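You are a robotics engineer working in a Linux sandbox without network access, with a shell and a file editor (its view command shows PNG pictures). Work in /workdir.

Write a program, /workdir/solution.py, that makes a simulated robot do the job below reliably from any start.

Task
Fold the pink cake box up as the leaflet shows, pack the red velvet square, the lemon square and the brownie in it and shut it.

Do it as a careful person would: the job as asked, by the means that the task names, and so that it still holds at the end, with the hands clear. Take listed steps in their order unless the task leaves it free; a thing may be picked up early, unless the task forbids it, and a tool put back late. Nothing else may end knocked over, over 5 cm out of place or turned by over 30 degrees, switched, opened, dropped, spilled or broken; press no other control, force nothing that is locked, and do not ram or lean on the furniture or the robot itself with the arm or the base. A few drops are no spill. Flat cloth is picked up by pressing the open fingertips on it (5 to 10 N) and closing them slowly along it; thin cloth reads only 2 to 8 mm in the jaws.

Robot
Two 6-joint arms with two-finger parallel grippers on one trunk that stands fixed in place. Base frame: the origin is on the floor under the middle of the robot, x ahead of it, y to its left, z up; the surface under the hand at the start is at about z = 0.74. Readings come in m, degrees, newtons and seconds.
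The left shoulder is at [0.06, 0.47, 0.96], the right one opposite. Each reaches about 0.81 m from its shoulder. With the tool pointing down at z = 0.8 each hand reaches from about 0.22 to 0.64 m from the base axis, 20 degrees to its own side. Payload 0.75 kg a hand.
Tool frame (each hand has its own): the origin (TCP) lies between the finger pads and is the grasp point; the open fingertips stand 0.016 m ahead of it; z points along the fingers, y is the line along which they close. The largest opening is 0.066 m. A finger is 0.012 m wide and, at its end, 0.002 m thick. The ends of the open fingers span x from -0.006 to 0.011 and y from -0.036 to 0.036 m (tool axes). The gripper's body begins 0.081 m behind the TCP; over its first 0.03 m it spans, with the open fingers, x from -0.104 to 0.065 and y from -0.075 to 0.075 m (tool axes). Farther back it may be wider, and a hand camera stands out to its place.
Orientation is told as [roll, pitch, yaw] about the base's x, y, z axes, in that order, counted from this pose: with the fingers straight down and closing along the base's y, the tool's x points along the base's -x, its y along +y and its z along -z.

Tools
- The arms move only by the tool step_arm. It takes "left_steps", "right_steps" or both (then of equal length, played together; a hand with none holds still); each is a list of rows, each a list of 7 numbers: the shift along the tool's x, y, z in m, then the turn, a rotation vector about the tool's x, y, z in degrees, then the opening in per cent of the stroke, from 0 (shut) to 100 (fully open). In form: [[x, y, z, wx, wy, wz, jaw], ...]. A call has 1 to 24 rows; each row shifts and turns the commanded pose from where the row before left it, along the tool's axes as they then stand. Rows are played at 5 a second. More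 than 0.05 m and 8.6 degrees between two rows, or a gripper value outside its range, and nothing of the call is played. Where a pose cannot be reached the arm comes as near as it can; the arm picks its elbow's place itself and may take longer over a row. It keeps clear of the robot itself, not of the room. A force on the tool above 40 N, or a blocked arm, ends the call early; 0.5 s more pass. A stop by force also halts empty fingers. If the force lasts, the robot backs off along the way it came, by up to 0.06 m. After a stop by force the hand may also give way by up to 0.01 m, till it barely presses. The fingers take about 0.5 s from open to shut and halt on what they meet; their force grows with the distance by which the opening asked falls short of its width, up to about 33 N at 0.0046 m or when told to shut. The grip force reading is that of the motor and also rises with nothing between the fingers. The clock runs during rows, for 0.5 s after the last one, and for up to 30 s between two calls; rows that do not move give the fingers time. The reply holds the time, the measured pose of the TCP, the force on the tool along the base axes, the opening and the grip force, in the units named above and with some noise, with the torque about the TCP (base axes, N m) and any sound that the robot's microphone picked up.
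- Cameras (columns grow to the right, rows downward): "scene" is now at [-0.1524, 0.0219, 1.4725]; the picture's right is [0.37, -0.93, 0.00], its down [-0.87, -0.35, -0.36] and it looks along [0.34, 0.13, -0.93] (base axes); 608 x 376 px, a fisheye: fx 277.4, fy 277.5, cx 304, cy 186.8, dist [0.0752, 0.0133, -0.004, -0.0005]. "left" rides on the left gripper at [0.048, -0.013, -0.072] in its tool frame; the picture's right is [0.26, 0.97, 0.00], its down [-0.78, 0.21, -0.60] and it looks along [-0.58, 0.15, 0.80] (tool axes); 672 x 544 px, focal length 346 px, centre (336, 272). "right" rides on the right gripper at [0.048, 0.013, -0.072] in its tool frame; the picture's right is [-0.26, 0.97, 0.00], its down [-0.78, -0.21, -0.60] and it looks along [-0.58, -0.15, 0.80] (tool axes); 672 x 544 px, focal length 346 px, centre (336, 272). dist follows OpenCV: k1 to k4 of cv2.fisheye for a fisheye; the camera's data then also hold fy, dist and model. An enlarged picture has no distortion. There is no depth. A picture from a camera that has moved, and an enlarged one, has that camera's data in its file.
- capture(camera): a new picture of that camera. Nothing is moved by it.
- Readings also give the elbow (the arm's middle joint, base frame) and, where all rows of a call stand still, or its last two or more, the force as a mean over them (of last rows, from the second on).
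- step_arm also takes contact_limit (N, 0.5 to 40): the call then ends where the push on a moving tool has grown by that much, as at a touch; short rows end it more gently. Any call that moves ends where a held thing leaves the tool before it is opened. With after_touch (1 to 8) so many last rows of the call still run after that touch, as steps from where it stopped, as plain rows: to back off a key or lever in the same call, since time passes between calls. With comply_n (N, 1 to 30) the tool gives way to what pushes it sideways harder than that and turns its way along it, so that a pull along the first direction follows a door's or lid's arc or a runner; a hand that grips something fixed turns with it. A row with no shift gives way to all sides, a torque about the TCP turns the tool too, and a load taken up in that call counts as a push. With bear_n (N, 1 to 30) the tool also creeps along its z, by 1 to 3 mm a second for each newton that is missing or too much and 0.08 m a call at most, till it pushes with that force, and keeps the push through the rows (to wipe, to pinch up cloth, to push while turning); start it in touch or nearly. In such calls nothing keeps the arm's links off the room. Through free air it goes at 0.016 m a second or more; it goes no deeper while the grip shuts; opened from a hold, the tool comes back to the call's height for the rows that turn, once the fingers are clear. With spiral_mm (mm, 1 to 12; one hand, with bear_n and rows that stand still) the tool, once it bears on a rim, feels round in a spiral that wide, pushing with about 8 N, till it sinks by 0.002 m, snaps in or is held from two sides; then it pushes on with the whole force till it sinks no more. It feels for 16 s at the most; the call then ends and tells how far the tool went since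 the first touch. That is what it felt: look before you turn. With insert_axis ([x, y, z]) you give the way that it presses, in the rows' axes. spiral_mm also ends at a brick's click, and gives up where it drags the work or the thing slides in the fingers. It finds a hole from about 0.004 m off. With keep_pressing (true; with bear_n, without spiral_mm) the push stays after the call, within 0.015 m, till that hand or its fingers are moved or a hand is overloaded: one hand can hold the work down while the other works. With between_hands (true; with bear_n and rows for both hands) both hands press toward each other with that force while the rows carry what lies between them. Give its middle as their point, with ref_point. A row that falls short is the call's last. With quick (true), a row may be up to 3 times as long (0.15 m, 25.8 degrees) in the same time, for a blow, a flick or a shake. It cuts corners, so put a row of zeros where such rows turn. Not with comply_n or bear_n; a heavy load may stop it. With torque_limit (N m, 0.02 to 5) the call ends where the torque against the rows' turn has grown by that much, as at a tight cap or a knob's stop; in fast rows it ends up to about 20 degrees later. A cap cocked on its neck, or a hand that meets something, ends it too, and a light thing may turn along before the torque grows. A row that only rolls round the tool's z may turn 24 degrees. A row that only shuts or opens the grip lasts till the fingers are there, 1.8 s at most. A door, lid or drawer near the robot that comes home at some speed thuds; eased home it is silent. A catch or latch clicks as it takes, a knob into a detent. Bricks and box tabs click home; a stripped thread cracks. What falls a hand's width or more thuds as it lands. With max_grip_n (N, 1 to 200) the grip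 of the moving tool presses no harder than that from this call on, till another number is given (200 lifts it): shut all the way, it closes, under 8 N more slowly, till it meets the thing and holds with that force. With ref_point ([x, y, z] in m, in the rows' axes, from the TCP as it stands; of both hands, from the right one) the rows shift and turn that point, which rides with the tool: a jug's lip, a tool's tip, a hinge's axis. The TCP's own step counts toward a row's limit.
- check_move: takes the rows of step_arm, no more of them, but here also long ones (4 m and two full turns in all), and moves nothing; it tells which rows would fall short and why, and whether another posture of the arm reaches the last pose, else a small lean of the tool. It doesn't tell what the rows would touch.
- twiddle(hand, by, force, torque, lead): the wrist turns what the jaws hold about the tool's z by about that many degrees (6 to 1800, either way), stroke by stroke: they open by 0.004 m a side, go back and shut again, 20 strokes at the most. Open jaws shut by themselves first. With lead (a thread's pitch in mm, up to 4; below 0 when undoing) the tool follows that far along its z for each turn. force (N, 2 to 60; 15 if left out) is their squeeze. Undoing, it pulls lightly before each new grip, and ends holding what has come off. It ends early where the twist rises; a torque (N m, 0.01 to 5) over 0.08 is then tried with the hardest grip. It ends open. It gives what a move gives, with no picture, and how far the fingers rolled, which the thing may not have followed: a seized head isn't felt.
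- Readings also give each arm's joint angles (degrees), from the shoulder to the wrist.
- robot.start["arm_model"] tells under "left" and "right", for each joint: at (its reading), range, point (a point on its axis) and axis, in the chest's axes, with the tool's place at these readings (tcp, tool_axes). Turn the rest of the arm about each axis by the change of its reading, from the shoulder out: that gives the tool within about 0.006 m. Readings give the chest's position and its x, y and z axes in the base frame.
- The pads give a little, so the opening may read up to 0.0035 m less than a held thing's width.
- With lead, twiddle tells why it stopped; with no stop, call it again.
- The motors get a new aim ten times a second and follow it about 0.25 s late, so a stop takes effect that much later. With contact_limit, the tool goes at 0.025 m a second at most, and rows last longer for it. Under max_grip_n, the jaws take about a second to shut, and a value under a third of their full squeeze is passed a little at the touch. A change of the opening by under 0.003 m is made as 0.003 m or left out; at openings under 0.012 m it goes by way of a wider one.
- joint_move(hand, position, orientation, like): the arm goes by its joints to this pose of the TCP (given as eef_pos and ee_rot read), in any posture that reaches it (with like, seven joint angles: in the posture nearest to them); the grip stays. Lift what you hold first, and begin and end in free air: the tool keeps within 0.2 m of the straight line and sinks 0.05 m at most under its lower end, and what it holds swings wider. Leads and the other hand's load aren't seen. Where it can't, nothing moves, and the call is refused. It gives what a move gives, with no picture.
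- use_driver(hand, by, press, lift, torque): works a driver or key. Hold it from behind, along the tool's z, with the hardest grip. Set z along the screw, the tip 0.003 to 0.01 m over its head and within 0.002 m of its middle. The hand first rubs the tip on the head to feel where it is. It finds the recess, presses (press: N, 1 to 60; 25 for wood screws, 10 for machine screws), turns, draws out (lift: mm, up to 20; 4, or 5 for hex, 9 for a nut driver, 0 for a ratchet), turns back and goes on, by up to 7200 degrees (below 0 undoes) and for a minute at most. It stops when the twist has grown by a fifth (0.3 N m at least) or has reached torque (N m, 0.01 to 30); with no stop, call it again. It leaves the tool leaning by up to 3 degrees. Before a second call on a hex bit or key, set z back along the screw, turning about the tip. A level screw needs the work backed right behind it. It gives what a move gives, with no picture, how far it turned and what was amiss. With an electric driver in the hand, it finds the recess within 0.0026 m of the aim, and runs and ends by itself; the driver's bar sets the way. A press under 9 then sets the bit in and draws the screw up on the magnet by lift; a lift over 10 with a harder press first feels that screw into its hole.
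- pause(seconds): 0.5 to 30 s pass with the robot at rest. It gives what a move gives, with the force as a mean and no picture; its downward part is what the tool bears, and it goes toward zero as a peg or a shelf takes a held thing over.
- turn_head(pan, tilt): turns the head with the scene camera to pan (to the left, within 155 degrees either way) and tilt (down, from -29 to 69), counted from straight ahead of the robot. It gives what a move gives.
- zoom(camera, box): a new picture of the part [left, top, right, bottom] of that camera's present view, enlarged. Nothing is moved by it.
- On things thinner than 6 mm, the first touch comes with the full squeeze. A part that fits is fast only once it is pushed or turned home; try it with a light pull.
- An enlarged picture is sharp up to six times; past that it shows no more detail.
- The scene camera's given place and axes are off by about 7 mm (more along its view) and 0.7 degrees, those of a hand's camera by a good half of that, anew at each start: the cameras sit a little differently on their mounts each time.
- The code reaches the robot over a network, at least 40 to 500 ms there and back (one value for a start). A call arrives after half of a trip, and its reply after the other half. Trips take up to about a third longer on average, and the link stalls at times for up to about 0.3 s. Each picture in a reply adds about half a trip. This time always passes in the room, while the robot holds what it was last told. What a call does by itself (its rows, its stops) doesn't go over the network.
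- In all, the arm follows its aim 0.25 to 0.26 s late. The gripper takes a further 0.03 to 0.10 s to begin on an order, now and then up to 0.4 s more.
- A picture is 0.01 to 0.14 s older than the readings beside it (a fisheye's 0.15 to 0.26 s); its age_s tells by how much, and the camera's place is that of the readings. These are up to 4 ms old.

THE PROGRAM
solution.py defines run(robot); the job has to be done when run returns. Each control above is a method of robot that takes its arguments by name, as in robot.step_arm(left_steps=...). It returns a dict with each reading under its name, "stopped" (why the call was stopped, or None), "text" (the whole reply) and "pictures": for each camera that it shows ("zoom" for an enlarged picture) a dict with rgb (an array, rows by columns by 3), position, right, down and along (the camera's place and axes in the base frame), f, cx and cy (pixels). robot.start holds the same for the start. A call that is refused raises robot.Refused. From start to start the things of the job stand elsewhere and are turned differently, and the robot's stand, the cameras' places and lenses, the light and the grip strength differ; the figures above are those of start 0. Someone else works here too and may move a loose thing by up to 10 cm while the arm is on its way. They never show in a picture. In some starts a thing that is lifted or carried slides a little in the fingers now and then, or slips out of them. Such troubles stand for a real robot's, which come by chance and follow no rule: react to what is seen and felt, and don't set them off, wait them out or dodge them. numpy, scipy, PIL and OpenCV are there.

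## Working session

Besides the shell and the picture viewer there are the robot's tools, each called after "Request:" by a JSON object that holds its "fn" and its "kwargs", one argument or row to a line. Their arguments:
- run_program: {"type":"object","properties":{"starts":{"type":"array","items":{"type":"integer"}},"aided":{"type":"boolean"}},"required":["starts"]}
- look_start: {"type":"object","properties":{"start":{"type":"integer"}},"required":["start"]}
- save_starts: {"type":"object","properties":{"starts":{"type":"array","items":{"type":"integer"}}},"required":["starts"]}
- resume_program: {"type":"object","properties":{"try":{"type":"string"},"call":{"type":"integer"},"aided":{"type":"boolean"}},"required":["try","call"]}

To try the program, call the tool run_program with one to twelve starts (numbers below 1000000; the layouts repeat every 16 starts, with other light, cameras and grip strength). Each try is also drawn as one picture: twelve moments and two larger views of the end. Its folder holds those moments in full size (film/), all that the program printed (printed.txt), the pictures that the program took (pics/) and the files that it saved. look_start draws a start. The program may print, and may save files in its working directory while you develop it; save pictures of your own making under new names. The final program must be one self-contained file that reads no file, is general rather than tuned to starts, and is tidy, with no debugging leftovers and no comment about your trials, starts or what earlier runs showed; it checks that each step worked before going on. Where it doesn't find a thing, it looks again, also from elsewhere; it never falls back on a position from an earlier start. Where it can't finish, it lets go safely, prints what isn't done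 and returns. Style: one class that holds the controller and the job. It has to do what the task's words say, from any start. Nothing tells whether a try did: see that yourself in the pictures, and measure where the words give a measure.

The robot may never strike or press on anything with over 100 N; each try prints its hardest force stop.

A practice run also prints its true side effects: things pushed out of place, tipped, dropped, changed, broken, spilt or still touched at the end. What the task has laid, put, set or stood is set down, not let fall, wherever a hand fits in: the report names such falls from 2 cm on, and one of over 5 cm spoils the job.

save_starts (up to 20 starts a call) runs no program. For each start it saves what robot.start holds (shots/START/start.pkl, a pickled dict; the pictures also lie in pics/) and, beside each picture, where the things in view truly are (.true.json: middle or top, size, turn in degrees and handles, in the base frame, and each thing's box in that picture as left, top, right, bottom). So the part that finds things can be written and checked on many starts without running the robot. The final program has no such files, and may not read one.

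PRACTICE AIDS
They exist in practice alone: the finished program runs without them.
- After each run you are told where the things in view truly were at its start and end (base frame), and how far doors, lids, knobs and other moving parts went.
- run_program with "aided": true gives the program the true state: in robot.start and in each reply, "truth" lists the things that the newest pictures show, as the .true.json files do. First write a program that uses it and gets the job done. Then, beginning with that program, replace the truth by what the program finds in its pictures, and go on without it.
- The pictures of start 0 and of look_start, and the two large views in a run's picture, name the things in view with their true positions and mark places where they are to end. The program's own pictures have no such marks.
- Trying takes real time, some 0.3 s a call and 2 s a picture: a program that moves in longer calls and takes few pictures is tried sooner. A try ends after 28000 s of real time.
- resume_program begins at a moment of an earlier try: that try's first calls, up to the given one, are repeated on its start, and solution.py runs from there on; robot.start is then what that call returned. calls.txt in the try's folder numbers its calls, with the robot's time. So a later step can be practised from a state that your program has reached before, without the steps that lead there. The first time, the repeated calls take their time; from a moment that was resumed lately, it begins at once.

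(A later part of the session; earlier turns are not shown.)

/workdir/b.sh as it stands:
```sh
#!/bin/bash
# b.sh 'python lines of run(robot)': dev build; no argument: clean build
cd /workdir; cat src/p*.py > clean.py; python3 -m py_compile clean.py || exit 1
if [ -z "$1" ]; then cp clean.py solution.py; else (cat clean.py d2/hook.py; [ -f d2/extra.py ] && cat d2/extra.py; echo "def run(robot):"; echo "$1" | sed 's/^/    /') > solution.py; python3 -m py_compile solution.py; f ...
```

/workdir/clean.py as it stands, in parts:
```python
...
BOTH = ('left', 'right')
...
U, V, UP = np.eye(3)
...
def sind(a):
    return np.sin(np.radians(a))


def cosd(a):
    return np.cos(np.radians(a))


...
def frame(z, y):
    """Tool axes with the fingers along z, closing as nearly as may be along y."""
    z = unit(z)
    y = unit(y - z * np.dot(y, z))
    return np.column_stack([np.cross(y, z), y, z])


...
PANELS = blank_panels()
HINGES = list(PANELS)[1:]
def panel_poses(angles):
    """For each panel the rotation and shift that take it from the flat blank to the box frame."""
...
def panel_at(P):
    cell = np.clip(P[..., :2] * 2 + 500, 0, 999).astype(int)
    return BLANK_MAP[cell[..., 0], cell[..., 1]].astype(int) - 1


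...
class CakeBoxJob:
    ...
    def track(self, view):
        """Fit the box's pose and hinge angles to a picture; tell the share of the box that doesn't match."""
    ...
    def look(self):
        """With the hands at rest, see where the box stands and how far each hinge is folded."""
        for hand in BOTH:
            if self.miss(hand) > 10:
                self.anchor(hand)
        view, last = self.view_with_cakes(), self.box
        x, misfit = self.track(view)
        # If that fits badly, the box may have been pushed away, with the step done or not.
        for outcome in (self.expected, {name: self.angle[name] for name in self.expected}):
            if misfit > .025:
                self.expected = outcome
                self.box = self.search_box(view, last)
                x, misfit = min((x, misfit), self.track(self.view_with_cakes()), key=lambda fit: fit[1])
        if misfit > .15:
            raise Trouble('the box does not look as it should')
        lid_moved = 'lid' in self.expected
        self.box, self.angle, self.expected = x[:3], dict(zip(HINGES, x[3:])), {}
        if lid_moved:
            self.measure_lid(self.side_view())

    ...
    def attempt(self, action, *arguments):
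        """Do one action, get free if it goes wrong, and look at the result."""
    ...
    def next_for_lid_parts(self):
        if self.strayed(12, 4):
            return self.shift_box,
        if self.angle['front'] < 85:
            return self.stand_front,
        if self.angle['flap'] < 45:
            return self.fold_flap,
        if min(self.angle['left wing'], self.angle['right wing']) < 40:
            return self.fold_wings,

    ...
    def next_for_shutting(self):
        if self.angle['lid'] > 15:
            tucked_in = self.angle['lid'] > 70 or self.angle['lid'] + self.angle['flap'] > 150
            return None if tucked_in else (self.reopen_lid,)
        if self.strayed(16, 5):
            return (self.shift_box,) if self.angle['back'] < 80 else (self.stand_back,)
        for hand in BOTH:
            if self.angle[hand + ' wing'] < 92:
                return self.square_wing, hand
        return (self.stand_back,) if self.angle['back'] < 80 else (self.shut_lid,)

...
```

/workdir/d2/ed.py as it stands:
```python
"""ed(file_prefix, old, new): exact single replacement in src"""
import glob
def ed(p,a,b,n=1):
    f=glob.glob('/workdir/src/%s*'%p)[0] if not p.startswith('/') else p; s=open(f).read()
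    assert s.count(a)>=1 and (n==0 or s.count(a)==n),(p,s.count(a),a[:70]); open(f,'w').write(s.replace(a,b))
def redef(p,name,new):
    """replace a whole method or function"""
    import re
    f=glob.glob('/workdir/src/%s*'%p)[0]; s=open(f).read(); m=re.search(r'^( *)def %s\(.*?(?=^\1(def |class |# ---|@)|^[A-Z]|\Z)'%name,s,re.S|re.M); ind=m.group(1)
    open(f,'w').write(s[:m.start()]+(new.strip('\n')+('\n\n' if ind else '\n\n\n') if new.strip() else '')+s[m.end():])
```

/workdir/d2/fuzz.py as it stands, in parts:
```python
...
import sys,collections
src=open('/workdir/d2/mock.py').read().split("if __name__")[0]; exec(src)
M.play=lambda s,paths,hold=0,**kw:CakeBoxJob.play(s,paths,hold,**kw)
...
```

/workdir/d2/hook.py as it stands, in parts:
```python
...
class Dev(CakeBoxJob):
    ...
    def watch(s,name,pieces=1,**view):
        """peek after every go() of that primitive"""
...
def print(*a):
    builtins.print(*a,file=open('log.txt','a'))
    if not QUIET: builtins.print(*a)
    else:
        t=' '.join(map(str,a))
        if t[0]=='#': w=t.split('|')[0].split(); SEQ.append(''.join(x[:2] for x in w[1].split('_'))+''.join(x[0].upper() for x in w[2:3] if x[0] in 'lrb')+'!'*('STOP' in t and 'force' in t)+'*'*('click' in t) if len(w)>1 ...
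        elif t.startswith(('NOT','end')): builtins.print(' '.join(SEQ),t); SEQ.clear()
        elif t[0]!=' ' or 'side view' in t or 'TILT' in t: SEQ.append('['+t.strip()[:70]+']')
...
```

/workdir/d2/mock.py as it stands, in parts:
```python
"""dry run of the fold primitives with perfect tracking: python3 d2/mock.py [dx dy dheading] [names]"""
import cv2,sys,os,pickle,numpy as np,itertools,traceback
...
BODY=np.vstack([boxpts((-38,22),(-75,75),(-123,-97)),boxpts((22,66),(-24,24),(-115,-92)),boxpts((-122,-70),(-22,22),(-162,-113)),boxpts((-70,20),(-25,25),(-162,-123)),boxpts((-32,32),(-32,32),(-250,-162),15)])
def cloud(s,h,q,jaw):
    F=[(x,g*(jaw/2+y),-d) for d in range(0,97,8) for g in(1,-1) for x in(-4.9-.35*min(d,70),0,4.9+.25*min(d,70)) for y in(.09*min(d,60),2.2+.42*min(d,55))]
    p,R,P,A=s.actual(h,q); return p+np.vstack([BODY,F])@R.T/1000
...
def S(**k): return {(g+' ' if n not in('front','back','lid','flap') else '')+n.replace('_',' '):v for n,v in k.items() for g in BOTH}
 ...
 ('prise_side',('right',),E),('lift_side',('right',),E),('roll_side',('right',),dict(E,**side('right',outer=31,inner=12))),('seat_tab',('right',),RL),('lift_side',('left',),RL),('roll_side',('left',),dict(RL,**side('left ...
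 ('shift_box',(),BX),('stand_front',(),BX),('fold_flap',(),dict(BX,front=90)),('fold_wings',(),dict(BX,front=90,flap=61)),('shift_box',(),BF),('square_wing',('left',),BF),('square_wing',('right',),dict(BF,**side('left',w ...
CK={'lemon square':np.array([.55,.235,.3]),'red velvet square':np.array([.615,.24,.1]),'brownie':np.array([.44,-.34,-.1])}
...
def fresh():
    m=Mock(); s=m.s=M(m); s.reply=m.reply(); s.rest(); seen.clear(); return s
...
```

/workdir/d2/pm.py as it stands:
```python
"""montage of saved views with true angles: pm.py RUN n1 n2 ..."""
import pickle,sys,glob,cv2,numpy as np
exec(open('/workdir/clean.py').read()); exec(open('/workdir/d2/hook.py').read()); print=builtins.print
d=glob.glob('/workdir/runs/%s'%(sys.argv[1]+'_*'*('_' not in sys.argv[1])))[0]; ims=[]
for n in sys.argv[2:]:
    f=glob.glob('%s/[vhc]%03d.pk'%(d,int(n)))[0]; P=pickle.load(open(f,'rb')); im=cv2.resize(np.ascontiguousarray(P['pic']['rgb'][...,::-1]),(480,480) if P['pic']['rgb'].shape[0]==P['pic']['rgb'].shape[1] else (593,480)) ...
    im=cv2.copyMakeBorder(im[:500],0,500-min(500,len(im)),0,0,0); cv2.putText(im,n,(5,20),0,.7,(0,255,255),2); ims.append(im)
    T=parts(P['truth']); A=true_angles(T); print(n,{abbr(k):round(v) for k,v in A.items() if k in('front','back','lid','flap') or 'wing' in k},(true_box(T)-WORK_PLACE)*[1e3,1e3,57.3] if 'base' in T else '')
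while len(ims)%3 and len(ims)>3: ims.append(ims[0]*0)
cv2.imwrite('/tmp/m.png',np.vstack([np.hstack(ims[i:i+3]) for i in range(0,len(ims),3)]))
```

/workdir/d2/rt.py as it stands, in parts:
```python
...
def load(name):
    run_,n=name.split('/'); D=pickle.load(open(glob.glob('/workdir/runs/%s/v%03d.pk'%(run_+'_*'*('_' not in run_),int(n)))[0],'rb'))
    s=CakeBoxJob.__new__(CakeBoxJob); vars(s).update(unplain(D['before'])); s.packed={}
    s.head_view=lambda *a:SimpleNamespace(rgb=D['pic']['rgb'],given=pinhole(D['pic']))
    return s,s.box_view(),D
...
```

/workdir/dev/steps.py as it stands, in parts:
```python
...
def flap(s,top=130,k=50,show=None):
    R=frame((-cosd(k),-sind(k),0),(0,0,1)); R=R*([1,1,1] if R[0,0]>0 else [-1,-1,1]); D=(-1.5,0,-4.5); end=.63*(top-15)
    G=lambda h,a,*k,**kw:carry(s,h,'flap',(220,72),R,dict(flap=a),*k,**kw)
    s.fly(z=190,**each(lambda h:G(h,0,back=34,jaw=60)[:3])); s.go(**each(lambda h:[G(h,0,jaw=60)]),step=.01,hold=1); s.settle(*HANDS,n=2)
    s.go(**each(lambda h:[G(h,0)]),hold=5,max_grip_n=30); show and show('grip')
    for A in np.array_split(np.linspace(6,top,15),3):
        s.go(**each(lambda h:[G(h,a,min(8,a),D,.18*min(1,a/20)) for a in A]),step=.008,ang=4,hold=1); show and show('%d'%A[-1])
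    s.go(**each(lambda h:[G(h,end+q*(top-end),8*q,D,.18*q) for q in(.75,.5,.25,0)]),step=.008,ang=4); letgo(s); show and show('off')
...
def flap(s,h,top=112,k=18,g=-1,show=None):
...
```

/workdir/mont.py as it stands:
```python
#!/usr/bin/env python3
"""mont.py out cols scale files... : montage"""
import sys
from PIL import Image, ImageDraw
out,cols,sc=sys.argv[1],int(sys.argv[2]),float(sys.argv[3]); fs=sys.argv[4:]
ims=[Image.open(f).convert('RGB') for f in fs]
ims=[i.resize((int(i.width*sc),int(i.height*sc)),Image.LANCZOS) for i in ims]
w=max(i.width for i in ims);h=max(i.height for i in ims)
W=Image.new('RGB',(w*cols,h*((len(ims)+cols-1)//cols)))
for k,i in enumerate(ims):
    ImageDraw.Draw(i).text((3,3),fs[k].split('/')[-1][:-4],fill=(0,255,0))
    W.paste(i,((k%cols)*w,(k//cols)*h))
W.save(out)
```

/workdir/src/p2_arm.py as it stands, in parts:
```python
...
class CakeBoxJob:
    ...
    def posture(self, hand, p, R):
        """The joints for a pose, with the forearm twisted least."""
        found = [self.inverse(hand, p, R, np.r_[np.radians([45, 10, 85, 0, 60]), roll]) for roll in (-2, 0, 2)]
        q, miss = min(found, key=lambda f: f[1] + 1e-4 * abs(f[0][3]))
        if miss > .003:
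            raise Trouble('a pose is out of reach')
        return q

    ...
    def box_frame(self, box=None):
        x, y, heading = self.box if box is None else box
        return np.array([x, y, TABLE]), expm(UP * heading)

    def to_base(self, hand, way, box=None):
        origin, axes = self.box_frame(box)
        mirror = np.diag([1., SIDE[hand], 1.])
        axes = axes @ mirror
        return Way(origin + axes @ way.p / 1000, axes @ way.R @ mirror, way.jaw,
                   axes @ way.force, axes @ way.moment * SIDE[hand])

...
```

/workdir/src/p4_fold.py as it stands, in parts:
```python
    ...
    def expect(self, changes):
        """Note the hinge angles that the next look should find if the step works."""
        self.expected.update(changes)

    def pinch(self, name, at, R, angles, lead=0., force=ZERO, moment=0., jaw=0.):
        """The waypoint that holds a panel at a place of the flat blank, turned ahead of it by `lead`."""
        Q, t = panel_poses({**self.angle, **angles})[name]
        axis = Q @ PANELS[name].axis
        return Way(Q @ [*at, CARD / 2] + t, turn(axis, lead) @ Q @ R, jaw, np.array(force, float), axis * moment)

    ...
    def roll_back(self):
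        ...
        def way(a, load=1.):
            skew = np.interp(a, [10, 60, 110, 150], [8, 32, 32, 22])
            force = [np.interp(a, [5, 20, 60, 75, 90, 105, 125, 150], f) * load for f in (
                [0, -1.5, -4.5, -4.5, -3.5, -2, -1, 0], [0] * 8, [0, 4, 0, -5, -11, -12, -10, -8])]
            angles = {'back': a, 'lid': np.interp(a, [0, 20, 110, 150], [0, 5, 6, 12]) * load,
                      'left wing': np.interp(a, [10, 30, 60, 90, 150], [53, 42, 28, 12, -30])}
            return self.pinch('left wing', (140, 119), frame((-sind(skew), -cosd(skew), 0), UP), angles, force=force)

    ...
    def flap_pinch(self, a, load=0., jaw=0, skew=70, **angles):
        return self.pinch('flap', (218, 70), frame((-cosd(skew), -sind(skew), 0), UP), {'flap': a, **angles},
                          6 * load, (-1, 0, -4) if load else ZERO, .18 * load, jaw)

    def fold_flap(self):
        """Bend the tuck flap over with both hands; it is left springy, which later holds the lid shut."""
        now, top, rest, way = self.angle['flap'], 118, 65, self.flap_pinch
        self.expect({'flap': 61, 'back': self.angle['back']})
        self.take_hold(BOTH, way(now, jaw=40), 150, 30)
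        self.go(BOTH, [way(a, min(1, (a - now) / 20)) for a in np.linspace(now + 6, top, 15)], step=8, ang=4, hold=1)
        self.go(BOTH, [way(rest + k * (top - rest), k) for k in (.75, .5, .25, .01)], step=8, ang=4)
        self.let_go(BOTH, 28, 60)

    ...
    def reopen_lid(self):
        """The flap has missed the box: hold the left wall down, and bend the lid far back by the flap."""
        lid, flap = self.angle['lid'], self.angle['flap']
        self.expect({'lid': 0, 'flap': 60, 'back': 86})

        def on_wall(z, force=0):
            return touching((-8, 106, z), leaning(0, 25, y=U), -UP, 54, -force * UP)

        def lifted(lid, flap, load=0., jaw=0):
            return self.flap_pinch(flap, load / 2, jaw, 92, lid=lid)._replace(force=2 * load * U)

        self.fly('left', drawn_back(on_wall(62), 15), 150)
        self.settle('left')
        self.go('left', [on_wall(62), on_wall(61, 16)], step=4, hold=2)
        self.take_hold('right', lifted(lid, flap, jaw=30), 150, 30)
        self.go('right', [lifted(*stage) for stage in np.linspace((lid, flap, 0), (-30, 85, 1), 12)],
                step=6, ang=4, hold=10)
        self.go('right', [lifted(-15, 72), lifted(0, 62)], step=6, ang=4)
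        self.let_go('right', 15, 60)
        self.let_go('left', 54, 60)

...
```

```bash
cd /workdir && python3 - <<'E'
exec(open('d2/ed.py').read())
ed('p4',"self.expect({'flap': 61, 'back': self.angle['back']})","self.expect({'flap': 61, 'lid': self.angle['lid']})")
ed('p4','"""The flap has missed the box: hold the left wall down, and bend the lid far back by the flap."""','"""Hold the left wall down, and bend a lid that hangs over the box far back by its flap."""')
ed('p4',"self.expect({'lid': 0, 'flap': 60, 'back': 86})","self.expect({'lid': 0, 'flap': 60, 'back': self.angle['back'] - 4})")
ed('p3',"lid_moved = 'lid' in self.expected\n","lid_moved = 'lid' in self.expected and self.angle['back'] > 80\n")
ed('p6',"""        if self.angle['flap'] < 45:
            return self.fold_flap,
""","""        if self.angle['flap'] > 20 and self.angle['back'] + self.angle['lid'] > 85:
            return self.reopen_lid,
        if self.angle['flap'] < 45:
            return self.fold_flap,
""")
ed('p6',"        if self.angle['lid'] > 15:\n","        if self.angle['lid'] > 15 and self.angle['back'] > 80:\n")
s=open('d2/mock.py').read()
s=s.replace("('reopen_lid',(),dict(BF,back=90,lid=30,flap=60,**S(wing=94))),","('reopen_lid',(),dict(BF,back=90,lid=30,flap=60,**S(wing=94))),('reopen_lid',(),dict(BF,back=68,lid=27,flap=42,**S(wing=0))),('reopen_lid',(),dict(BF,back=68,lid=20,flap=50,**S(wing=30))),")
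open('d2/mock.py','w').write(s)
E
./b.sh; python3 d2/mock.py reopen_lid; cat > /tmp/t3.py <<'E'
import sys,re; sys.argv=sys.argv[:1]
exec(open('/workdir/d2/rt.py').read().split("if __name__")[0]); import builtins; print=builtins.print
for f in sorted(glob.glob('/workdir/runs/133_start3[2-8]/log.txt')):
    for l in open(f):
        m=re.match(r'#(\d+) fold_flap',l)
        if m:
            s,view,D=load(f.split('/')[3]+'/'+m[1]); s.expected={'flap':61,'lid':0}; x,mis=s.track(view); A=dict(zip(HINGES,x[3:])); print('B%d l%d f%d m%.0f'%(A['back'],A['lid'],A['flap'],mis*1e3))
E
python3 /tmp/t3.py
```

```text
rows 620
B68 l-3 f67 m1
B68 l-4 f70 m0
B71 l-2 f65 m0
B68 l-1 f65 m0
B72 l21 f45 m0
B69 l-1 f64 m0
B70 l-3 f66 m1
```

```bash
cd /workdir && ./b.sh "s=begin(robot,'133_start36/438'); s.angle['back']=67; s.expect({'flap':61,'lid':0}); s.look(); s.peek('true'); s.limit=22; s.watch('reopen_lid'); play(s,'fold_lid_parts')"
```

```text
(no output)
```

Request:
{"fn": "resume_program", "kwargs": {
  "try": "133_start36",
  "call": 438,
  "aided": true
}}

```text
start 36: the program ran to its end; ended at 1572 s after 329 calls; force stops 0; side effects: none; picture: runs/137_start36/film.png
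truly, at the start (base frame, m): pink cake box middle [0.344, -0.013, 0.741], turned -74.0 degrees; red velvet square middle [0.379, 0.278, 0.755], turned -54.0 degrees; pink cake box inside top [0.348, -0.012, 0.743], turned -74.0 degrees; lemon square middle [0.47, 0.243, 0.754], turned -130.0 degrees; brownie middle [0.396, -0.29, 0.752], turned 150.0 degrees; pink cake box front wall middle [0.274, -0.033, 0.741], turned to -0.0 degrees (shut 90.0, open 0.0); pink cake box left inner wall middle [0.287, 0.18, 0.741], turned to -0.0 degrees (shut 90.0, open 0.0); pink cake box right front ear middle [0.31, -0.152, 0.741], turned to -0.0 degrees (shut 90.0, open 0.0); pink cake box left back ear middle [0.377, 0.126, 0.741], turned to 0.0 degrees (shut 90.0, open 0.0); pink cake box left wall top middle [0.296, 0.15, 0.741], turned to -0.0 degrees (shut 90.0, open 0.0); pink cake box left lid wing middle [0.449, 0.141, 0.741], turned to 0.0 degrees (shut 90.0, open 0.0); pink cake box left outer wall middle [0.305, 0.119, 0.741], turned to -0.0 degrees (shut 90.0, open 0.0); pink cake box right outer wall middle [0.383, -0.145, 0.741], turned to -0.0 degrees (shut 90.0, open 0.0); pink cake box back wall middle [0.414, 0.008, 0.741], turned to -0.0 degrees (shut 90.0, open 0.0); pink cake box right wall top middle [0.392, -0.176, 0.741], turned to -0.0 degrees (shut 90.0, open 0.0); pink cake box left front ear middle [0.241, 0.086, 0.741], turned to -0.0 degrees (shut 90.0, open 0.0)
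truly, at the end (base frame, m): pink cake box middle [0.363, -0.01, 0.741], turned -91.0 degrees; red velvet square middle [0.38, -0.006, 0.758], turned -91.0 degrees; pink cake box inside top [0.367, -0.01, 0.743], turned -91.0 degrees; lemon square middle [0.381, 0.041, 0.757], turned 89.0 degrees; brownie middle [0.376, -0.062, 0.755], turned 178.0 degrees; butter cube middle [0.315, -0.433, 0.757], turned -85.0 degrees; butter plate middle [0.315, -0.46, 0.744], turned -90.0 degrees; butter cube middle [0.315, -0.487, 0.757], turned -94.0 degrees; creaming paddle middle [0.445, -0.46, 0.786], turned 0.0 degrees; push pop lid middle [0.43, 0.473, 0.754], turned -90.0 degrees; swirl-topped sponge middle [0.437, 0.572, 0.766], turned -90.0 degrees; pink cake box right lid wing middle [0.384, -0.106, 0.841], turned to 94.1 degrees (shut 90.0, open 0.0); pink cake box right wall top middle [0.361, -0.115, 0.8], turned to 80.4 degrees (shut 90.0, open 0.0); pink cake box left lid wing middle [0.389, 0.089, 0.841], turned to 83.5 degrees (shut 90.0, open 0.0); pink cake box left wall top middle [0.365, 0.096, 0.8], turned to 88.6 degrees (shut 90.0, open 0.0); pink cake box right outer wall middle [0.361, -0.118, 0.771], turned to 89.6 degrees (shut 90.0, open 0.0)
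truly, parts that move: pink cake box front wall turns from 90 (shut) to 0 (open) degrees: -0 at the start, -0 to 121.4 on the way, 90.6 at the end; pink cake box left inner wall turns from 90 (shut) to 0 (open) degrees: -0 at the start, -0 to 117.9 on the way, 90.7 at the end; pink cake box right front ear turns from 90 (shut) to 0 (open) degrees: -0 at the start, -3.2 to 143.2 on the way, 89.3 at the end; pink cake box left back ear turns from 90 (shut) to 0 (open) degrees: 0 at the start, -21.9 to 129 on the way, 89.3 at the end; pink cake box left wall top turns from 90 (shut) to 0 (open) degrees: -0 at the start, -1.6 to 106.2 on the way, 88.6 at the end; pink cake box left lid wing turns from 90 (shut) to 0 (open) degrees: 0 at the start, 0 to 172 on the way, 83.5 at the end; pink cake box left outer wall turns from 90 (shut) to 0 (open) degrees: -0 at the start, -0.1 to 90.6 on the way, 89.5 at the end; pink cake box right outer wall turns from 90 (shut) to 0 (open) degrees: -0 at the start, -0.1 to 90.6 on the way, 89.6 at the end
-2 F-1,0,20 o54 r5,-1,-4 F13,3,-4 o2
   L639.0  | lid27 | d1,3,-2 t1 l0,1,-2 F-1,0,21 o54 r5,-1,-3 F7,2,-8 o15
   L643.0  | lid18 | d1,2,-2 t1 l0,1,-2 F-1,0,21 o54 r5,-1,-2 F11,4,-9 o15
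   L639.0  | | d1,1,-2 t0 l0,-4,0 F-5,3,2 o54 r5,0,-2 F10,4,-9 o15
   L643.0  | fl48 | d1,1,-2 t0 l0,-1,-2 F9,-9,-4 o54 r5,0,-2 F9,3,-9 o15
#481 reopen_lid | B57? lid10? fl53? Lw29 Lt84(94) | 1,1,-2 ERR[ 1.1 -0.7 -0.8] 
#495 fold_wings | Lw55 Rw53 | -13,-2,-2 ERR[ 1.8 -0.9 -0.7] 
#508 shift_box |  | -1,0,0 ERR[ 1.4 -0.1 -0.9] 
#533 pack_cake l |  | -1,0,0 ERR[ 1.6 -0.2 -0.9] 
     lem 3,48,-1 (1,47,-5)
#555 pack_cake b |  | -1,0,0 ERR[ 1.6 -0.2 -0.9] 
     bro 8,-50,-1 (8,-49,-0)
#569 spread_cakes |  | -1,4,0 
     red 3,333,6 (7,332,6) | lem 2,57,-1 (1,57,-0) | bro 8,-54,1 (7,-52,-0)
#590 pack_cake r |  | -1,4,0 
     red 2,3,0 (-0,4,-0)
#600 gather_cake l |  | -1,5,0 
     red 2,3,0 (-0,4,-0) | lem 4,50,-3 (3,49,-8) | bro 8,-54,0 (8,-53,3)
#616 square_wing l | Lw96? | 0,-1,1 ERR[ 1.5 -0.4 -0.7] 
#631 square_wing r | fl47? Rw96? | 0,4,1 ERR[ 0.7 -0.7 -0.7] 
#641 stand_back | F96? B75? fl32? | -13,4,0 ERR[13.5 -1.2  0.2] m41
#642 stand_back | B74? fl49? | 6,4,0 ERR[32.7 -0.8  0.1] m39
#643 stand_back | B64? | -25,4,0 
#656 shift_box | F91 | 1,0,-0 
#666 stand_back | F98? B72? fl37? | -18,2,-1 ERR[ 6.6 -0.9 -0.5] m25
#679 shift_box |  | -6,1,1 
#689 stand_back | fl30? | -26,3,1 ERR[ 2.2 -0.9 -0.1] 
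#702 shift_box | F106? | 1,1,1 
#712 stand_back | B91? fl7? | 4,0,2 m24
#721 shut_lid | F103(91) lid40? fl93? Lw107? Lt84? | 74,-6,2 m4
     side view: lid 55 flap 47 (53.359460696422985)
   L1381.0  | Lw94 Lt89 Li91 lid54 B90 | d-1,-1,0 t0 l0,2,-3 F-3,0,20 o54
   L945.0  | Rw94 Rt80 Ri99 | d-1,-1,0 t0 l0,2,-3 F-1,0,21 o54 r3,-2,-1 F-9,-4,8 o30
   L639.0  | | d-1,0,0 t0 l0,2,-3 F-2,-1,20 o54 r3,-1,1 F4,3,-1 o2
   L1383.0  | fl79 lid-20 B86 | d3,0,2 t0 l0,3,-3 F-1,-1,21 o54 r5,-4,5 F-18,-2,6 o2
   L1385.0  | fl58 lid5 B89 | d3,0,2 t0 l0,3,-3 F-2,0,21 o54 r4,-2,0 F13,4,-7 o2
   L639.0  | fl49 | d3,0,2 t0 l0,3,-3 F-1,0,21 o54 r3,-2,0 F7,3,-7 o15
   L643.0  | | d3,0,2 t0 l0,3,-3 F-2,0,20 o54 r6,-2,-2 F13,5,-9 o15
   L639.0  | Lw95 | d3,-2,2 t0 l0,-3,-1 F-7,4,1 o54 r5,-2,-2 F10,4,-8 o15
   L643.0  | | d3,-2,2 t0 l-1,2,-5 F12,-8,-5 o54 r5,-1,-2 F10,3,-7 o15
#752 reopen_lid | B100? lid-12? fl56? | 78,-7,3 
     side view: lid 5 flap 48 (5.143736464758632)
#767 stand_back | F106? B88? lid5? fl45? Lw110(84) | -5,-4,-0 m11
NOT DONE: the lid is not shut 
end #767 sim 1571s real 723s cpu 31s
```

```bash
cd /workdir && head -24 runs/137_start36/log.txt; python3 d2/pm.py 137_start36 481 631 641 643 666 712
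```

```text
#439 fold_flap | lid22? fl45? Rw2? | 35,49,4 ERR[ 0.9 -0.1 -0.8] 
   true  | Lw28 | d-1,0,1 t0 l-1,-3,2 F11,-2,0 o15
#453 shift_box |  | -1,0,0 ERR[ 1.3 -0.5 -0.8] 
   L1381.0  | Lt95 Li86 Lw26 lid27 | d0,2,-2 t2 l0,1,-2 F-6,3,21 o54
   L945.0  | Rw4 | d0,2,-2 t1 l0,1,-2 F-3,2,20 o54 r4,0,1 F-10,-6,6 o30
   L639.0  | | d-1,2,-3 t1 l0,1,-2 F-3,2,21 o54 r2,-1,0 F7,3,-3 o2
   L1383.0  | Rw-2 fl77 lid1 B52 | d1,2,-2 t1 l0,1,-2 F-1,1,20 o54 r8,0,3 F-13,-2,6 o2
   L1385.0  | fl52 lid30 | d1,2,-2 t1 l0,1,-2 F-1,0,20 o54 r5,-1,-4 F13,3,-4 o2
   L639.0  | lid27 | d1,3,-2 t1 l0,1,-2 F-1,0,21 o54 r5,-1,-3 F7,2,-8 o15
   L643.0  | lid18 | d1,2,-2 t1 l0,1,-2 F-1,0,21 o54 r5,-1,-2 F11,4,-9 o15
   L639.0  | | d1,1,-2 t0 l0,-4,0 F-5,3,2 o54 r5,0,-2 F10,4,-9 o15
   L643.0  | fl48 | d1,1,-2 t0 l0,-1,-2 F9,-9,-4 o54 r5,0,-2 F9,3,-9 o15
#481 reopen_lid | B57? lid10? fl53? Lw29 Lt84(94) | 1,1,-2 ERR[ 1.1 -0.7 -0.8] 
#495 fold_wings | Lw55 Rw53 | -13,-2,-2 ERR[ 1.8 -0.9 -0.7] 
#508 shift_box |  | -1,0,0 ERR[ 1.4 -0.1 -0.9] 
#533 pack_cake l |  | -1,0,0 ERR[ 1.6 -0.2 -0.9] 
     lem 3,48,-1 (1,47,-5)
#555 pack_cake b |  | -1,0,0 ERR[ 1.6 -0.2 -0.9] 
     bro 8,-50,-1 (8,-49,-0)
#569 spread_cakes |  | -1,4,0 
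     red 3,333,6 (7,332,6) | lem 2,57,-1 (1,57,-0) | bro 8,-54,1 (7,-52,-0)
#590 pack_cake r |  | -1,4,0 
     red 2,3,0 (-0,4,-0)
#600 gather_cake l |  | -1,5,0 
481 {'Rw': -2, 'Lw': 26} [ 0. -5. -2.]
631 {'F': 91} [ 0.2 -1.3  0.3]
641 {'Lw': 94} [-25.9  -1.   -1. ]
643 {'Lw': 94} [-25.9  -1.   -1. ]
666 {'Lw': 94, 'Rw': 94} [-24.  -3.  -2.]
712 {'Lw': 94, 'Rw': 94} [ 3. -6.  1.]
```

View /tmp/m.png

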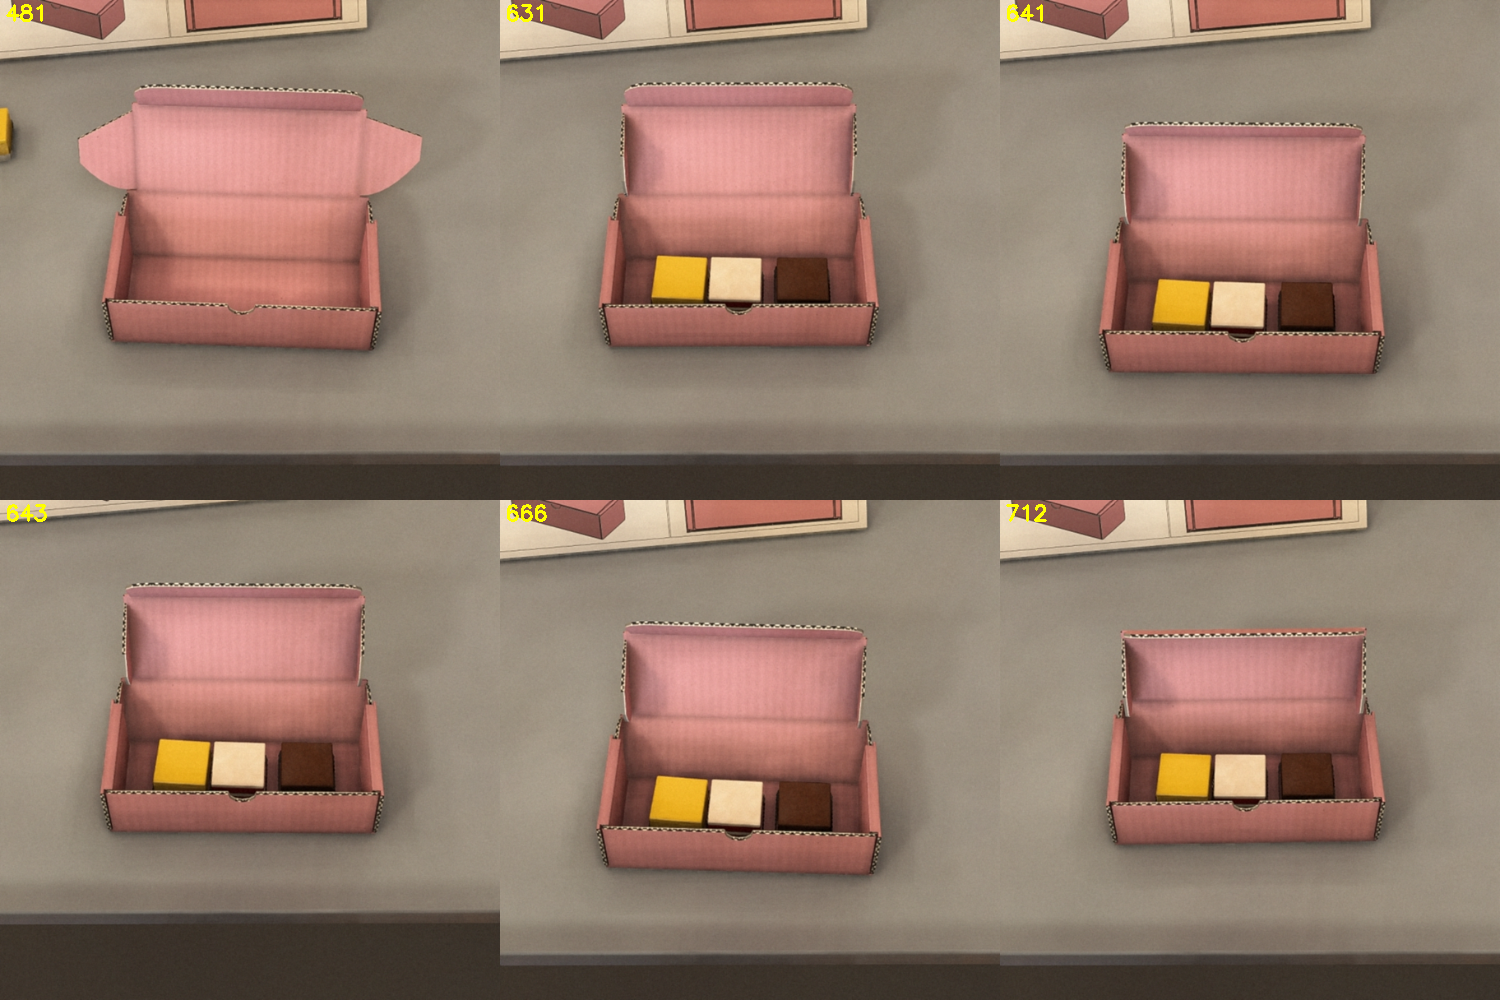

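```bash
cd /workdir
./b.sh "s=begin(robot,'133_start36/426'); s.watch('fold_flap',5,at=(40,0,80),half=60); s.attempt(s.fold_flap)"
```

```text
(no output)
```

Request:
{"fn": "resume_program", "kwargs": {
  "try": "133_start36",
  "call": 426,
  "aided": true
}}

```text
start 36: the program ran to its end; ended at 907 s after 25 calls; force stops 0; side effects: none; picture: runs/138_start36/film.png
truly, at the start (base frame, m): pink cake box middle [0.344, -0.013, 0.741], turned -74.0 degrees; red velvet square middle [0.379, 0.278, 0.755], turned -54.0 degrees; pink cake box inside top [0.348, -0.012, 0.743], turned -74.0 degrees; lemon square middle [0.47, 0.243, 0.754], turned -130.0 degrees; brownie middle [0.396, -0.29, 0.752], turned 150.0 degrees; pink cake box front wall middle [0.274, -0.033, 0.741], turned to -0.0 degrees (shut 90.0, open 0.0); pink cake box left inner wall middle [0.287, 0.18, 0.741], turned to -0.0 degrees (shut 90.0, open 0.0); pink cake box right front ear middle [0.31, -0.152, 0.741], turned to -0.0 degrees (shut 90.0, open 0.0); pink cake box left back ear middle [0.377, 0.126, 0.741], turned to 0.0 degrees (shut 90.0, open 0.0); pink cake box left wall top middle [0.296, 0.15, 0.741], turned to -0.0 degrees (shut 90.0, open 0.0); pink cake box left lid wing middle [0.449, 0.141, 0.741], turned to 0.0 degrees (shut 90.0, open 0.0); pink cake box left outer wall middle [0.305, 0.119, 0.741], turned to -0.0 degrees (shut 90.0, open 0.0); pink cake box right outer wall middle [0.383, -0.145, 0.741], turned to -0.0 degrees (shut 90.0, open 0.0); pink cake box back wall middle [0.414, 0.008, 0.741], turned to -0.0 degrees (shut 90.0, open 0.0); pink cake box right wall top middle [0.392, -0.176, 0.741], turned to -0.0 degrees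 (shut 90.0, open 0.0); pink cake box left front ear middle [0.241, 0.086, 0.741], turned to -0.0 degrees (shut 90.0, open 0.0)
truly, at the end (base frame, m): pink cake box middle [0.398, -0.007, 0.741], turned -90.0 degrees; red velvet square middle [0.378, 0.331, 0.755], turned -85.0 degrees; pink cake box inside top [0.402, -0.007, 0.743], turned -90.0 degrees; lemon square middle [0.55, 0.241, 0.754], turned 96.0 degrees; brownie middle [0.391, -0.341, 0.752], turned 173.0 degrees; butter cube middle [0.315, -0.433, 0.757], turned -85.0 degrees; butter plate middle [0.315, -0.46, 0.744], turned -90.0 degrees; butter cube middle [0.315, -0.487, 0.757], turned -94.0 degrees; creaming paddle middle [0.445, -0.46, 0.786], turned 0.0 degrees; push pop lid middle [0.43, 0.473, 0.754], turned -90.0 degrees; push pop lid middle [0.52, 0.473, 0.754], turned -90.0 degrees; swirl-topped sponge middle [0.437, 0.572, 0.766], turned -90.0 degrees; pink cake box left lid wing middle [0.449, 0.109, 0.835], turned to 27.5 degrees (shut 90.0, open 0.0); pink cake box right lid wing middle [0.458, -0.124, 0.836], turned to 3.9 degrees (shut 90.0, open 0.0); pink cake box right wall top middle [0.399, -0.112, 0.8], turned to 83.7 degrees (shut 90.0, open 0.0); pink cake box left wall top middle [0.398, 0.098, 0.8], turned to 86.5 degrees (shut 90.0, open 0.0)
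truly, parts that move: pink cake box front wall turns from 90 (shut) to 0 (open) degrees: -0 at the start, -0 to 121.4 on the way, 90.8 at the end; pink cake box left inner wall turns from 90 (shut) to 0 (open) degrees: -0 at the start, -0 to 117.9 on the way, 92.7 at the end; pink cake box right front ear turns from 90 (shut) to 0 (open) degrees: -0 at the start, -3.2 to 143.2 on the way, 89.3 at the end; pink cake box left back ear turns from 90 (shut) to 0 (open) degrees: 0 at the start, -21.9 to 129 on the way, 89.1 at the end; pink cake box left wall top turns from 90 (shut) to 0 (open) degrees: -0 at the start, -1.6 to 106.2 on the way, 86.5 at the end; pink cake box left lid wing turns from 90 (shut) to 0 (open) degrees: 0 at the start, 0 to 68.6 on the way, 27.5 at the end; pink cake box left outer wall turns from 90 (shut) to 0 (open) degrees: -0 at the start, -0.1 to 90.6 on the way, 89.5 at the end; pink cake box right outer wall turns from 90 (shut) to 0 (open) degrees: -0 at the start, -0.1 to 90.6 on the way, 89.5 at the end
   L945.0  | Rw4 B67 Li93 | d-1,1,0 t0 l-1,-2,0 F-12,7,4 o40 r4,-1,3 F-14,-7,3 o40
   L639.0  | | d-3,1,2 t1 l1,0,0 F10,-5,0 o2 r3,-3,5 F10,5,0 o2
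   L1266.0  | fl36 lid7 Ri96 B53 | d-25,1,1 t14 l-7,0,-13 F13,-6,0 o2 r-5,-3,-7 F13,8,0 o2
   L1266.1  | fl61 | d-27,0,2 t15 l-7,0,-15 F12,-5,0 o2 r-5,-2,-11 F12,6,0 o2
   L1266.2  | fl83 B55 | d-24,0,2 t13 l-8,0,-14 F2,0,7 o2 r-6,-2,-11 F4,2,4 o2
   L1266.3  | Lw29 fl93 lid31 B43 | d-14,-2,2 t24 l-7,0,-14 F2,0,7 o2 r-5,-2,-9 F3,1,6 o2
   L1266.4  | fl88 F110 | d34,1,2 t19 l-5,0,-10 F-3,6,9 o2 r-4,-2,-9 F-10,-7,10 o2
   L1267.0  | Lw28 fl30 F112 | d35,-1,2 t21 l-7,-1,-10 F0,1,0 o2 r-5,-1,-6 F0,0,0 o2
   L639.0  | fl45 B67 | d28,-1,2 t0 l0,-2,-3 F2,-1,-7 o28 r3,1,-1 F-2,0,-4 o28
   L643.0  | | d28,-1,2 t0 l-1,-3,-3 F9,-5,-7 o28 r4,-3,0 F11,5,-7 o28
#451 fold_flap | lid26? fl45? | 29,-1,1
```

```bash
cd /workdir && cat >> d2/extra.py <<'E'
def flap_try(s,F,pieces=5):
    s.flap_pinch=lambda a,load=0.,jaw=0,skew=70,**an: s.pinch('flap',(218,70),frame((-cosd(skew),-sind(skew),0),UP),{'flap':a,**an},6*load,np.array(F)*load,.18*load,jaw)
    if pieces: s.watch('fold_flap',pieces,at=(40,0,80),half=60)
    s.attempt(s.fold_flap)
E
./b.sh "s=begin(robot,'133_start36/426'); flap_try(s,(.5,0,-3))"
```

```text
(no output)
```

Request:
{"fn": "resume_program", "kwargs": {
  "try": "133_start36",
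  "call": 426,
  "aided": true
}}

```text
start 36: the program ran to its end; ended at 907 s after 25 calls; force stops 0; side effects: none; picture: runs/139_start36/film.png
truly, at the start (base frame, m): pink cake box middle [0.344, -0.013, 0.741], turned -74.0 degrees; red velvet square middle [0.379, 0.278, 0.755], turned -54.0 degrees; pink cake box inside top [0.348, -0.012, 0.743], turned -74.0 degrees; lemon square middle [0.47, 0.243, 0.754], turned -130.0 degrees; brownie middle [0.396, -0.29, 0.752], turned 150.0 degrees; pink cake box front wall middle [0.274, -0.033, 0.741], turned to -0.0 degrees (shut 90.0, open 0.0); pink cake box left inner wall middle [0.287, 0.18, 0.741], turned to -0.0 degrees (shut 90.0, open 0.0); pink cake box right front ear middle [0.31, -0.152, 0.741], turned to -0.0 degrees (shut 90.0, open 0.0); pink cake box left back ear middle [0.377, 0.126, 0.741], turned to 0.0 degrees (shut 90.0, open 0.0); pink cake box left wall top middle [0.296, 0.15, 0.741], turned to -0.0 degrees (shut 90.0, open 0.0); pink cake box left lid wing middle [0.449, 0.141, 0.741], turned to 0.0 degrees (shut 90.0, open 0.0); pink cake box left outer wall middle [0.305, 0.119, 0.741], turned to -0.0 degrees (shut 90.0, open 0.0); pink cake box right outer wall middle [0.383, -0.145, 0.741], turned to -0.0 degrees (shut 90.0, open 0.0); pink cake box back wall middle [0.414, 0.008, 0.741], turned to -0.0 degrees (shut 90.0, open 0.0); pink cake box right wall top middle [0.392, -0.176, 0.741], turned to -0.0 degrees (shut 90.0, open 0.0); pink cake box left front ear middle [0.241, 0.086, 0.741], turned to -0.0 degrees (shut 90.0, open 0.0)
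truly, at the end (base frame, m): pink cake box middle [0.411, -0.008, 0.741], turned -89.0 degrees; red velvet square middle [0.378, 0.331, 0.755], turned -85.0 degrees; pink cake box inside top [0.415, -0.008, 0.743], turned -89.0 degrees; lemon square middle [0.55, 0.241, 0.754], turned 96.0 degrees; brownie middle [0.391, -0.341, 0.752], turned 173.0 degrees; butter cube middle [0.315, -0.433, 0.757], turned -85.0 degrees; butter plate middle [0.315, -0.46, 0.744], turned -90.0 degrees; butter cube middle [0.315, -0.487, 0.757], turned -94.0 degrees; creaming paddle middle [0.445, -0.46, 0.786], turned 0.0 degrees; push pop lid middle [0.43, 0.473, 0.754], turned -90.0 degrees; push pop lid middle [0.52, 0.473, 0.754], turned -90.0 degrees; swirl-topped sponge middle [0.437, 0.572, 0.766], turned -90.0 degrees; pink cake box left lid wing middle [0.466, 0.108, 0.837], turned to 30.4 degrees (shut 90.0, open 0.0); pink cake box right wall top middle [0.412, -0.113, 0.8], turned to 83.7 degrees (shut 90.0, open 0.0); pink cake box left wall top middle [0.409, 0.098, 0.8], turned to 86.5 degrees (shut 90.0, open 0.0); pink cake box right lid wing middle [0.478, -0.124, 0.837], turned to 3.9 degrees (shut 90.0, open 0.0)
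truly, parts that move: pink cake box front wall turns from 90 (shut) to 0 (open) degrees: -0 at the start, -0 to -0 on the way, -0 at the end; pink cake box left inner wall turns from 90 (shut) to 0 (open) degrees: -0 at the start, -0 to 92.7 on the way, 92.7 at the end; pink cake box right front ear turns from 90 (shut) to 0 (open) degrees: -0 at the start, -0 to 89.3 on the way, 89.3 at the end; pink cake box left back ear turns from 90 (shut) to 0 (open) degrees: 0 at the start, 0 to 89.2 on the way, 89.1 at the end; pink cake box left wall top turns from 90 (shut) to 0 (open) degrees: -0 at the start, -0 to 86.5 on the way, 86.5 at the end; pink cake box left lid wing turns from 90 (shut) to 0 (open) degrees: 0 at the start, 0 to 32.2 on the way, 30.4 at the end; pink cake box left outer wall turns from 90 (shut) to 0 (open) degrees: -0 at the start, -0 to 89.5 on the way, 89.5 at the end; pink cake box right outer wall turns from 90 (shut) to 0 (open) degrees: -0 at the start, -0 to 89.5 on the way, 89.5 at the end
   L945.0  | Rw4 B67 Li93 | d-1,1,0 t0 l-2,-3,1 F-12,7,4 o40 r4,-1,3 F-15,-7,3 o40
   L639.0  | | d-2,2,2 t1 l0,1,-1 F10,-4,0 o2 r3,-4,4 F11,5,0 o2
   L1266.0  | fl28 lid7 Ri96 B61 | d-1,1,1 t6 l0,2,-4 F9,-5,0 o2 r1,-4,2 F13,8,0 o2
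   L1266.1  | fl52 | d-2,1,1 t6 l0,1,-6 F12,-7,0 o2 r0,-3,-1 F12,7,-3 o2
   L1266.2  | fl76 | d-3,1,1 t6 l0,1,-6 F4,-3,7 o2 r0,-2,-2 F2,2,6 o2
   L1266.3  | fl89 lid26 B52 | d2,-1,2 t15 l-1,1,-7 F4,-2,8 o2 r0,-2,-3 F1,3,7 o2
   L1266.4  | Lw30 F99 | d46,0,2 t8 l1,0,-4 F-7,4,11 o2 r2,-1,-4 F-9,-3,9 o2
   L1267.0  | fl36 lid34 B64 | d45,-2,2 t3 l2,-1,3 F-1,1,0 o2 r4,-1,7 F-2,0,-5 o2
   L639.0  | fl39 lid22 B67 | d42,-2,2 t0 l1,-2,4 F0,0,-3 o28 r5,0,6 F1,0,-4 o28
   L643.0  | fl43 | d41,-2,2 t0 l0,-2,-4 F10,-5,-7 o28 r3,-1,0 F10,6,-8 o28
#451 fold_flap | lid15? fl49? | 42,-1,2
```

```bash
cd /workdir && ls runs/139_start36/pics | grep png; python3 mont.py /tmp/m.png 2 1.0 $(ls runs/139_start36/pics/*.png | sed -n '5,6p'); python3 - <<'E'
import sys
exec(open('/workdir/d2/mock.py').read().split("if __name__")[0])
for w in (0,15,30,45):
    s=fresh(); s.robot.held=0; s.angle.update(dict(BX,front=90,back=67,**S(wing=w))); s.locked=set(BOTH); out=[]
    for a in range(0,130,10):
        way=s.to_base('left',s.flap_pinch(a,1)); q=s.posture('left',way.p,way.R); X=cloud(s,'left',q,2); o,Rb=s.box_frame(); X=(X-o)@Rb*1000
        Q,t=panel_poses(s.angle)['left wing']; g=np.mgrid[100:190:2,97:146:2].reshape(2,-1).T; g=np.c_[g,np.full(len(g),1.4)]; g=g[panel_at(g)==list(PANELS).index('left wing')]@Q.T+t
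        d,i=cKDTree(g).query(X); k=d.argmin(); out.append('%d:%.0f%s'%(a,d[k],'B' if k<len(BODY) else 'f'))
    print(w,*out)
print(PANELS['left wing'].shape.round())
E
```

```text
481_zoom.png
484_zoom.png
488_zoom.png
490_zoom.png
492_zoom.png
494_zoom.png
496_zoom.png
498_zoom.png
500_zoom.png
502_zoom.png
504_zoom.png
506_zoom.png
0 0:36f 10:35f 20:35f 30:34f 40:33f 50:32f 60:31f 70:29f 80:28f 90:25f 100:20f 110:15f 120:9f
15 0:36f 10:35f 20:35f 30:34f 40:33f 50:31f 60:27f 70:22f 80:18f 90:14f 100:9f 110:4f 120:1f
30 0:35f 10:35f 20:35f 30:33f 40:29f 50:24f 60:18f 70:12f 80:6f 90:2f 100:1f 110:1f 120:3f
45 0:35f 10:35f 20:34f 30:31f 40:26f 50:20f 60:13f 70:7f 80:3f 90:1f 100:3f 110:1f 120:2f
[[105.  97.]
 [106. 106.]
 [109. 115.]
 [122. 131.]
 [141. 145.]
 [163. 145.]
 [179.  97.]]
```

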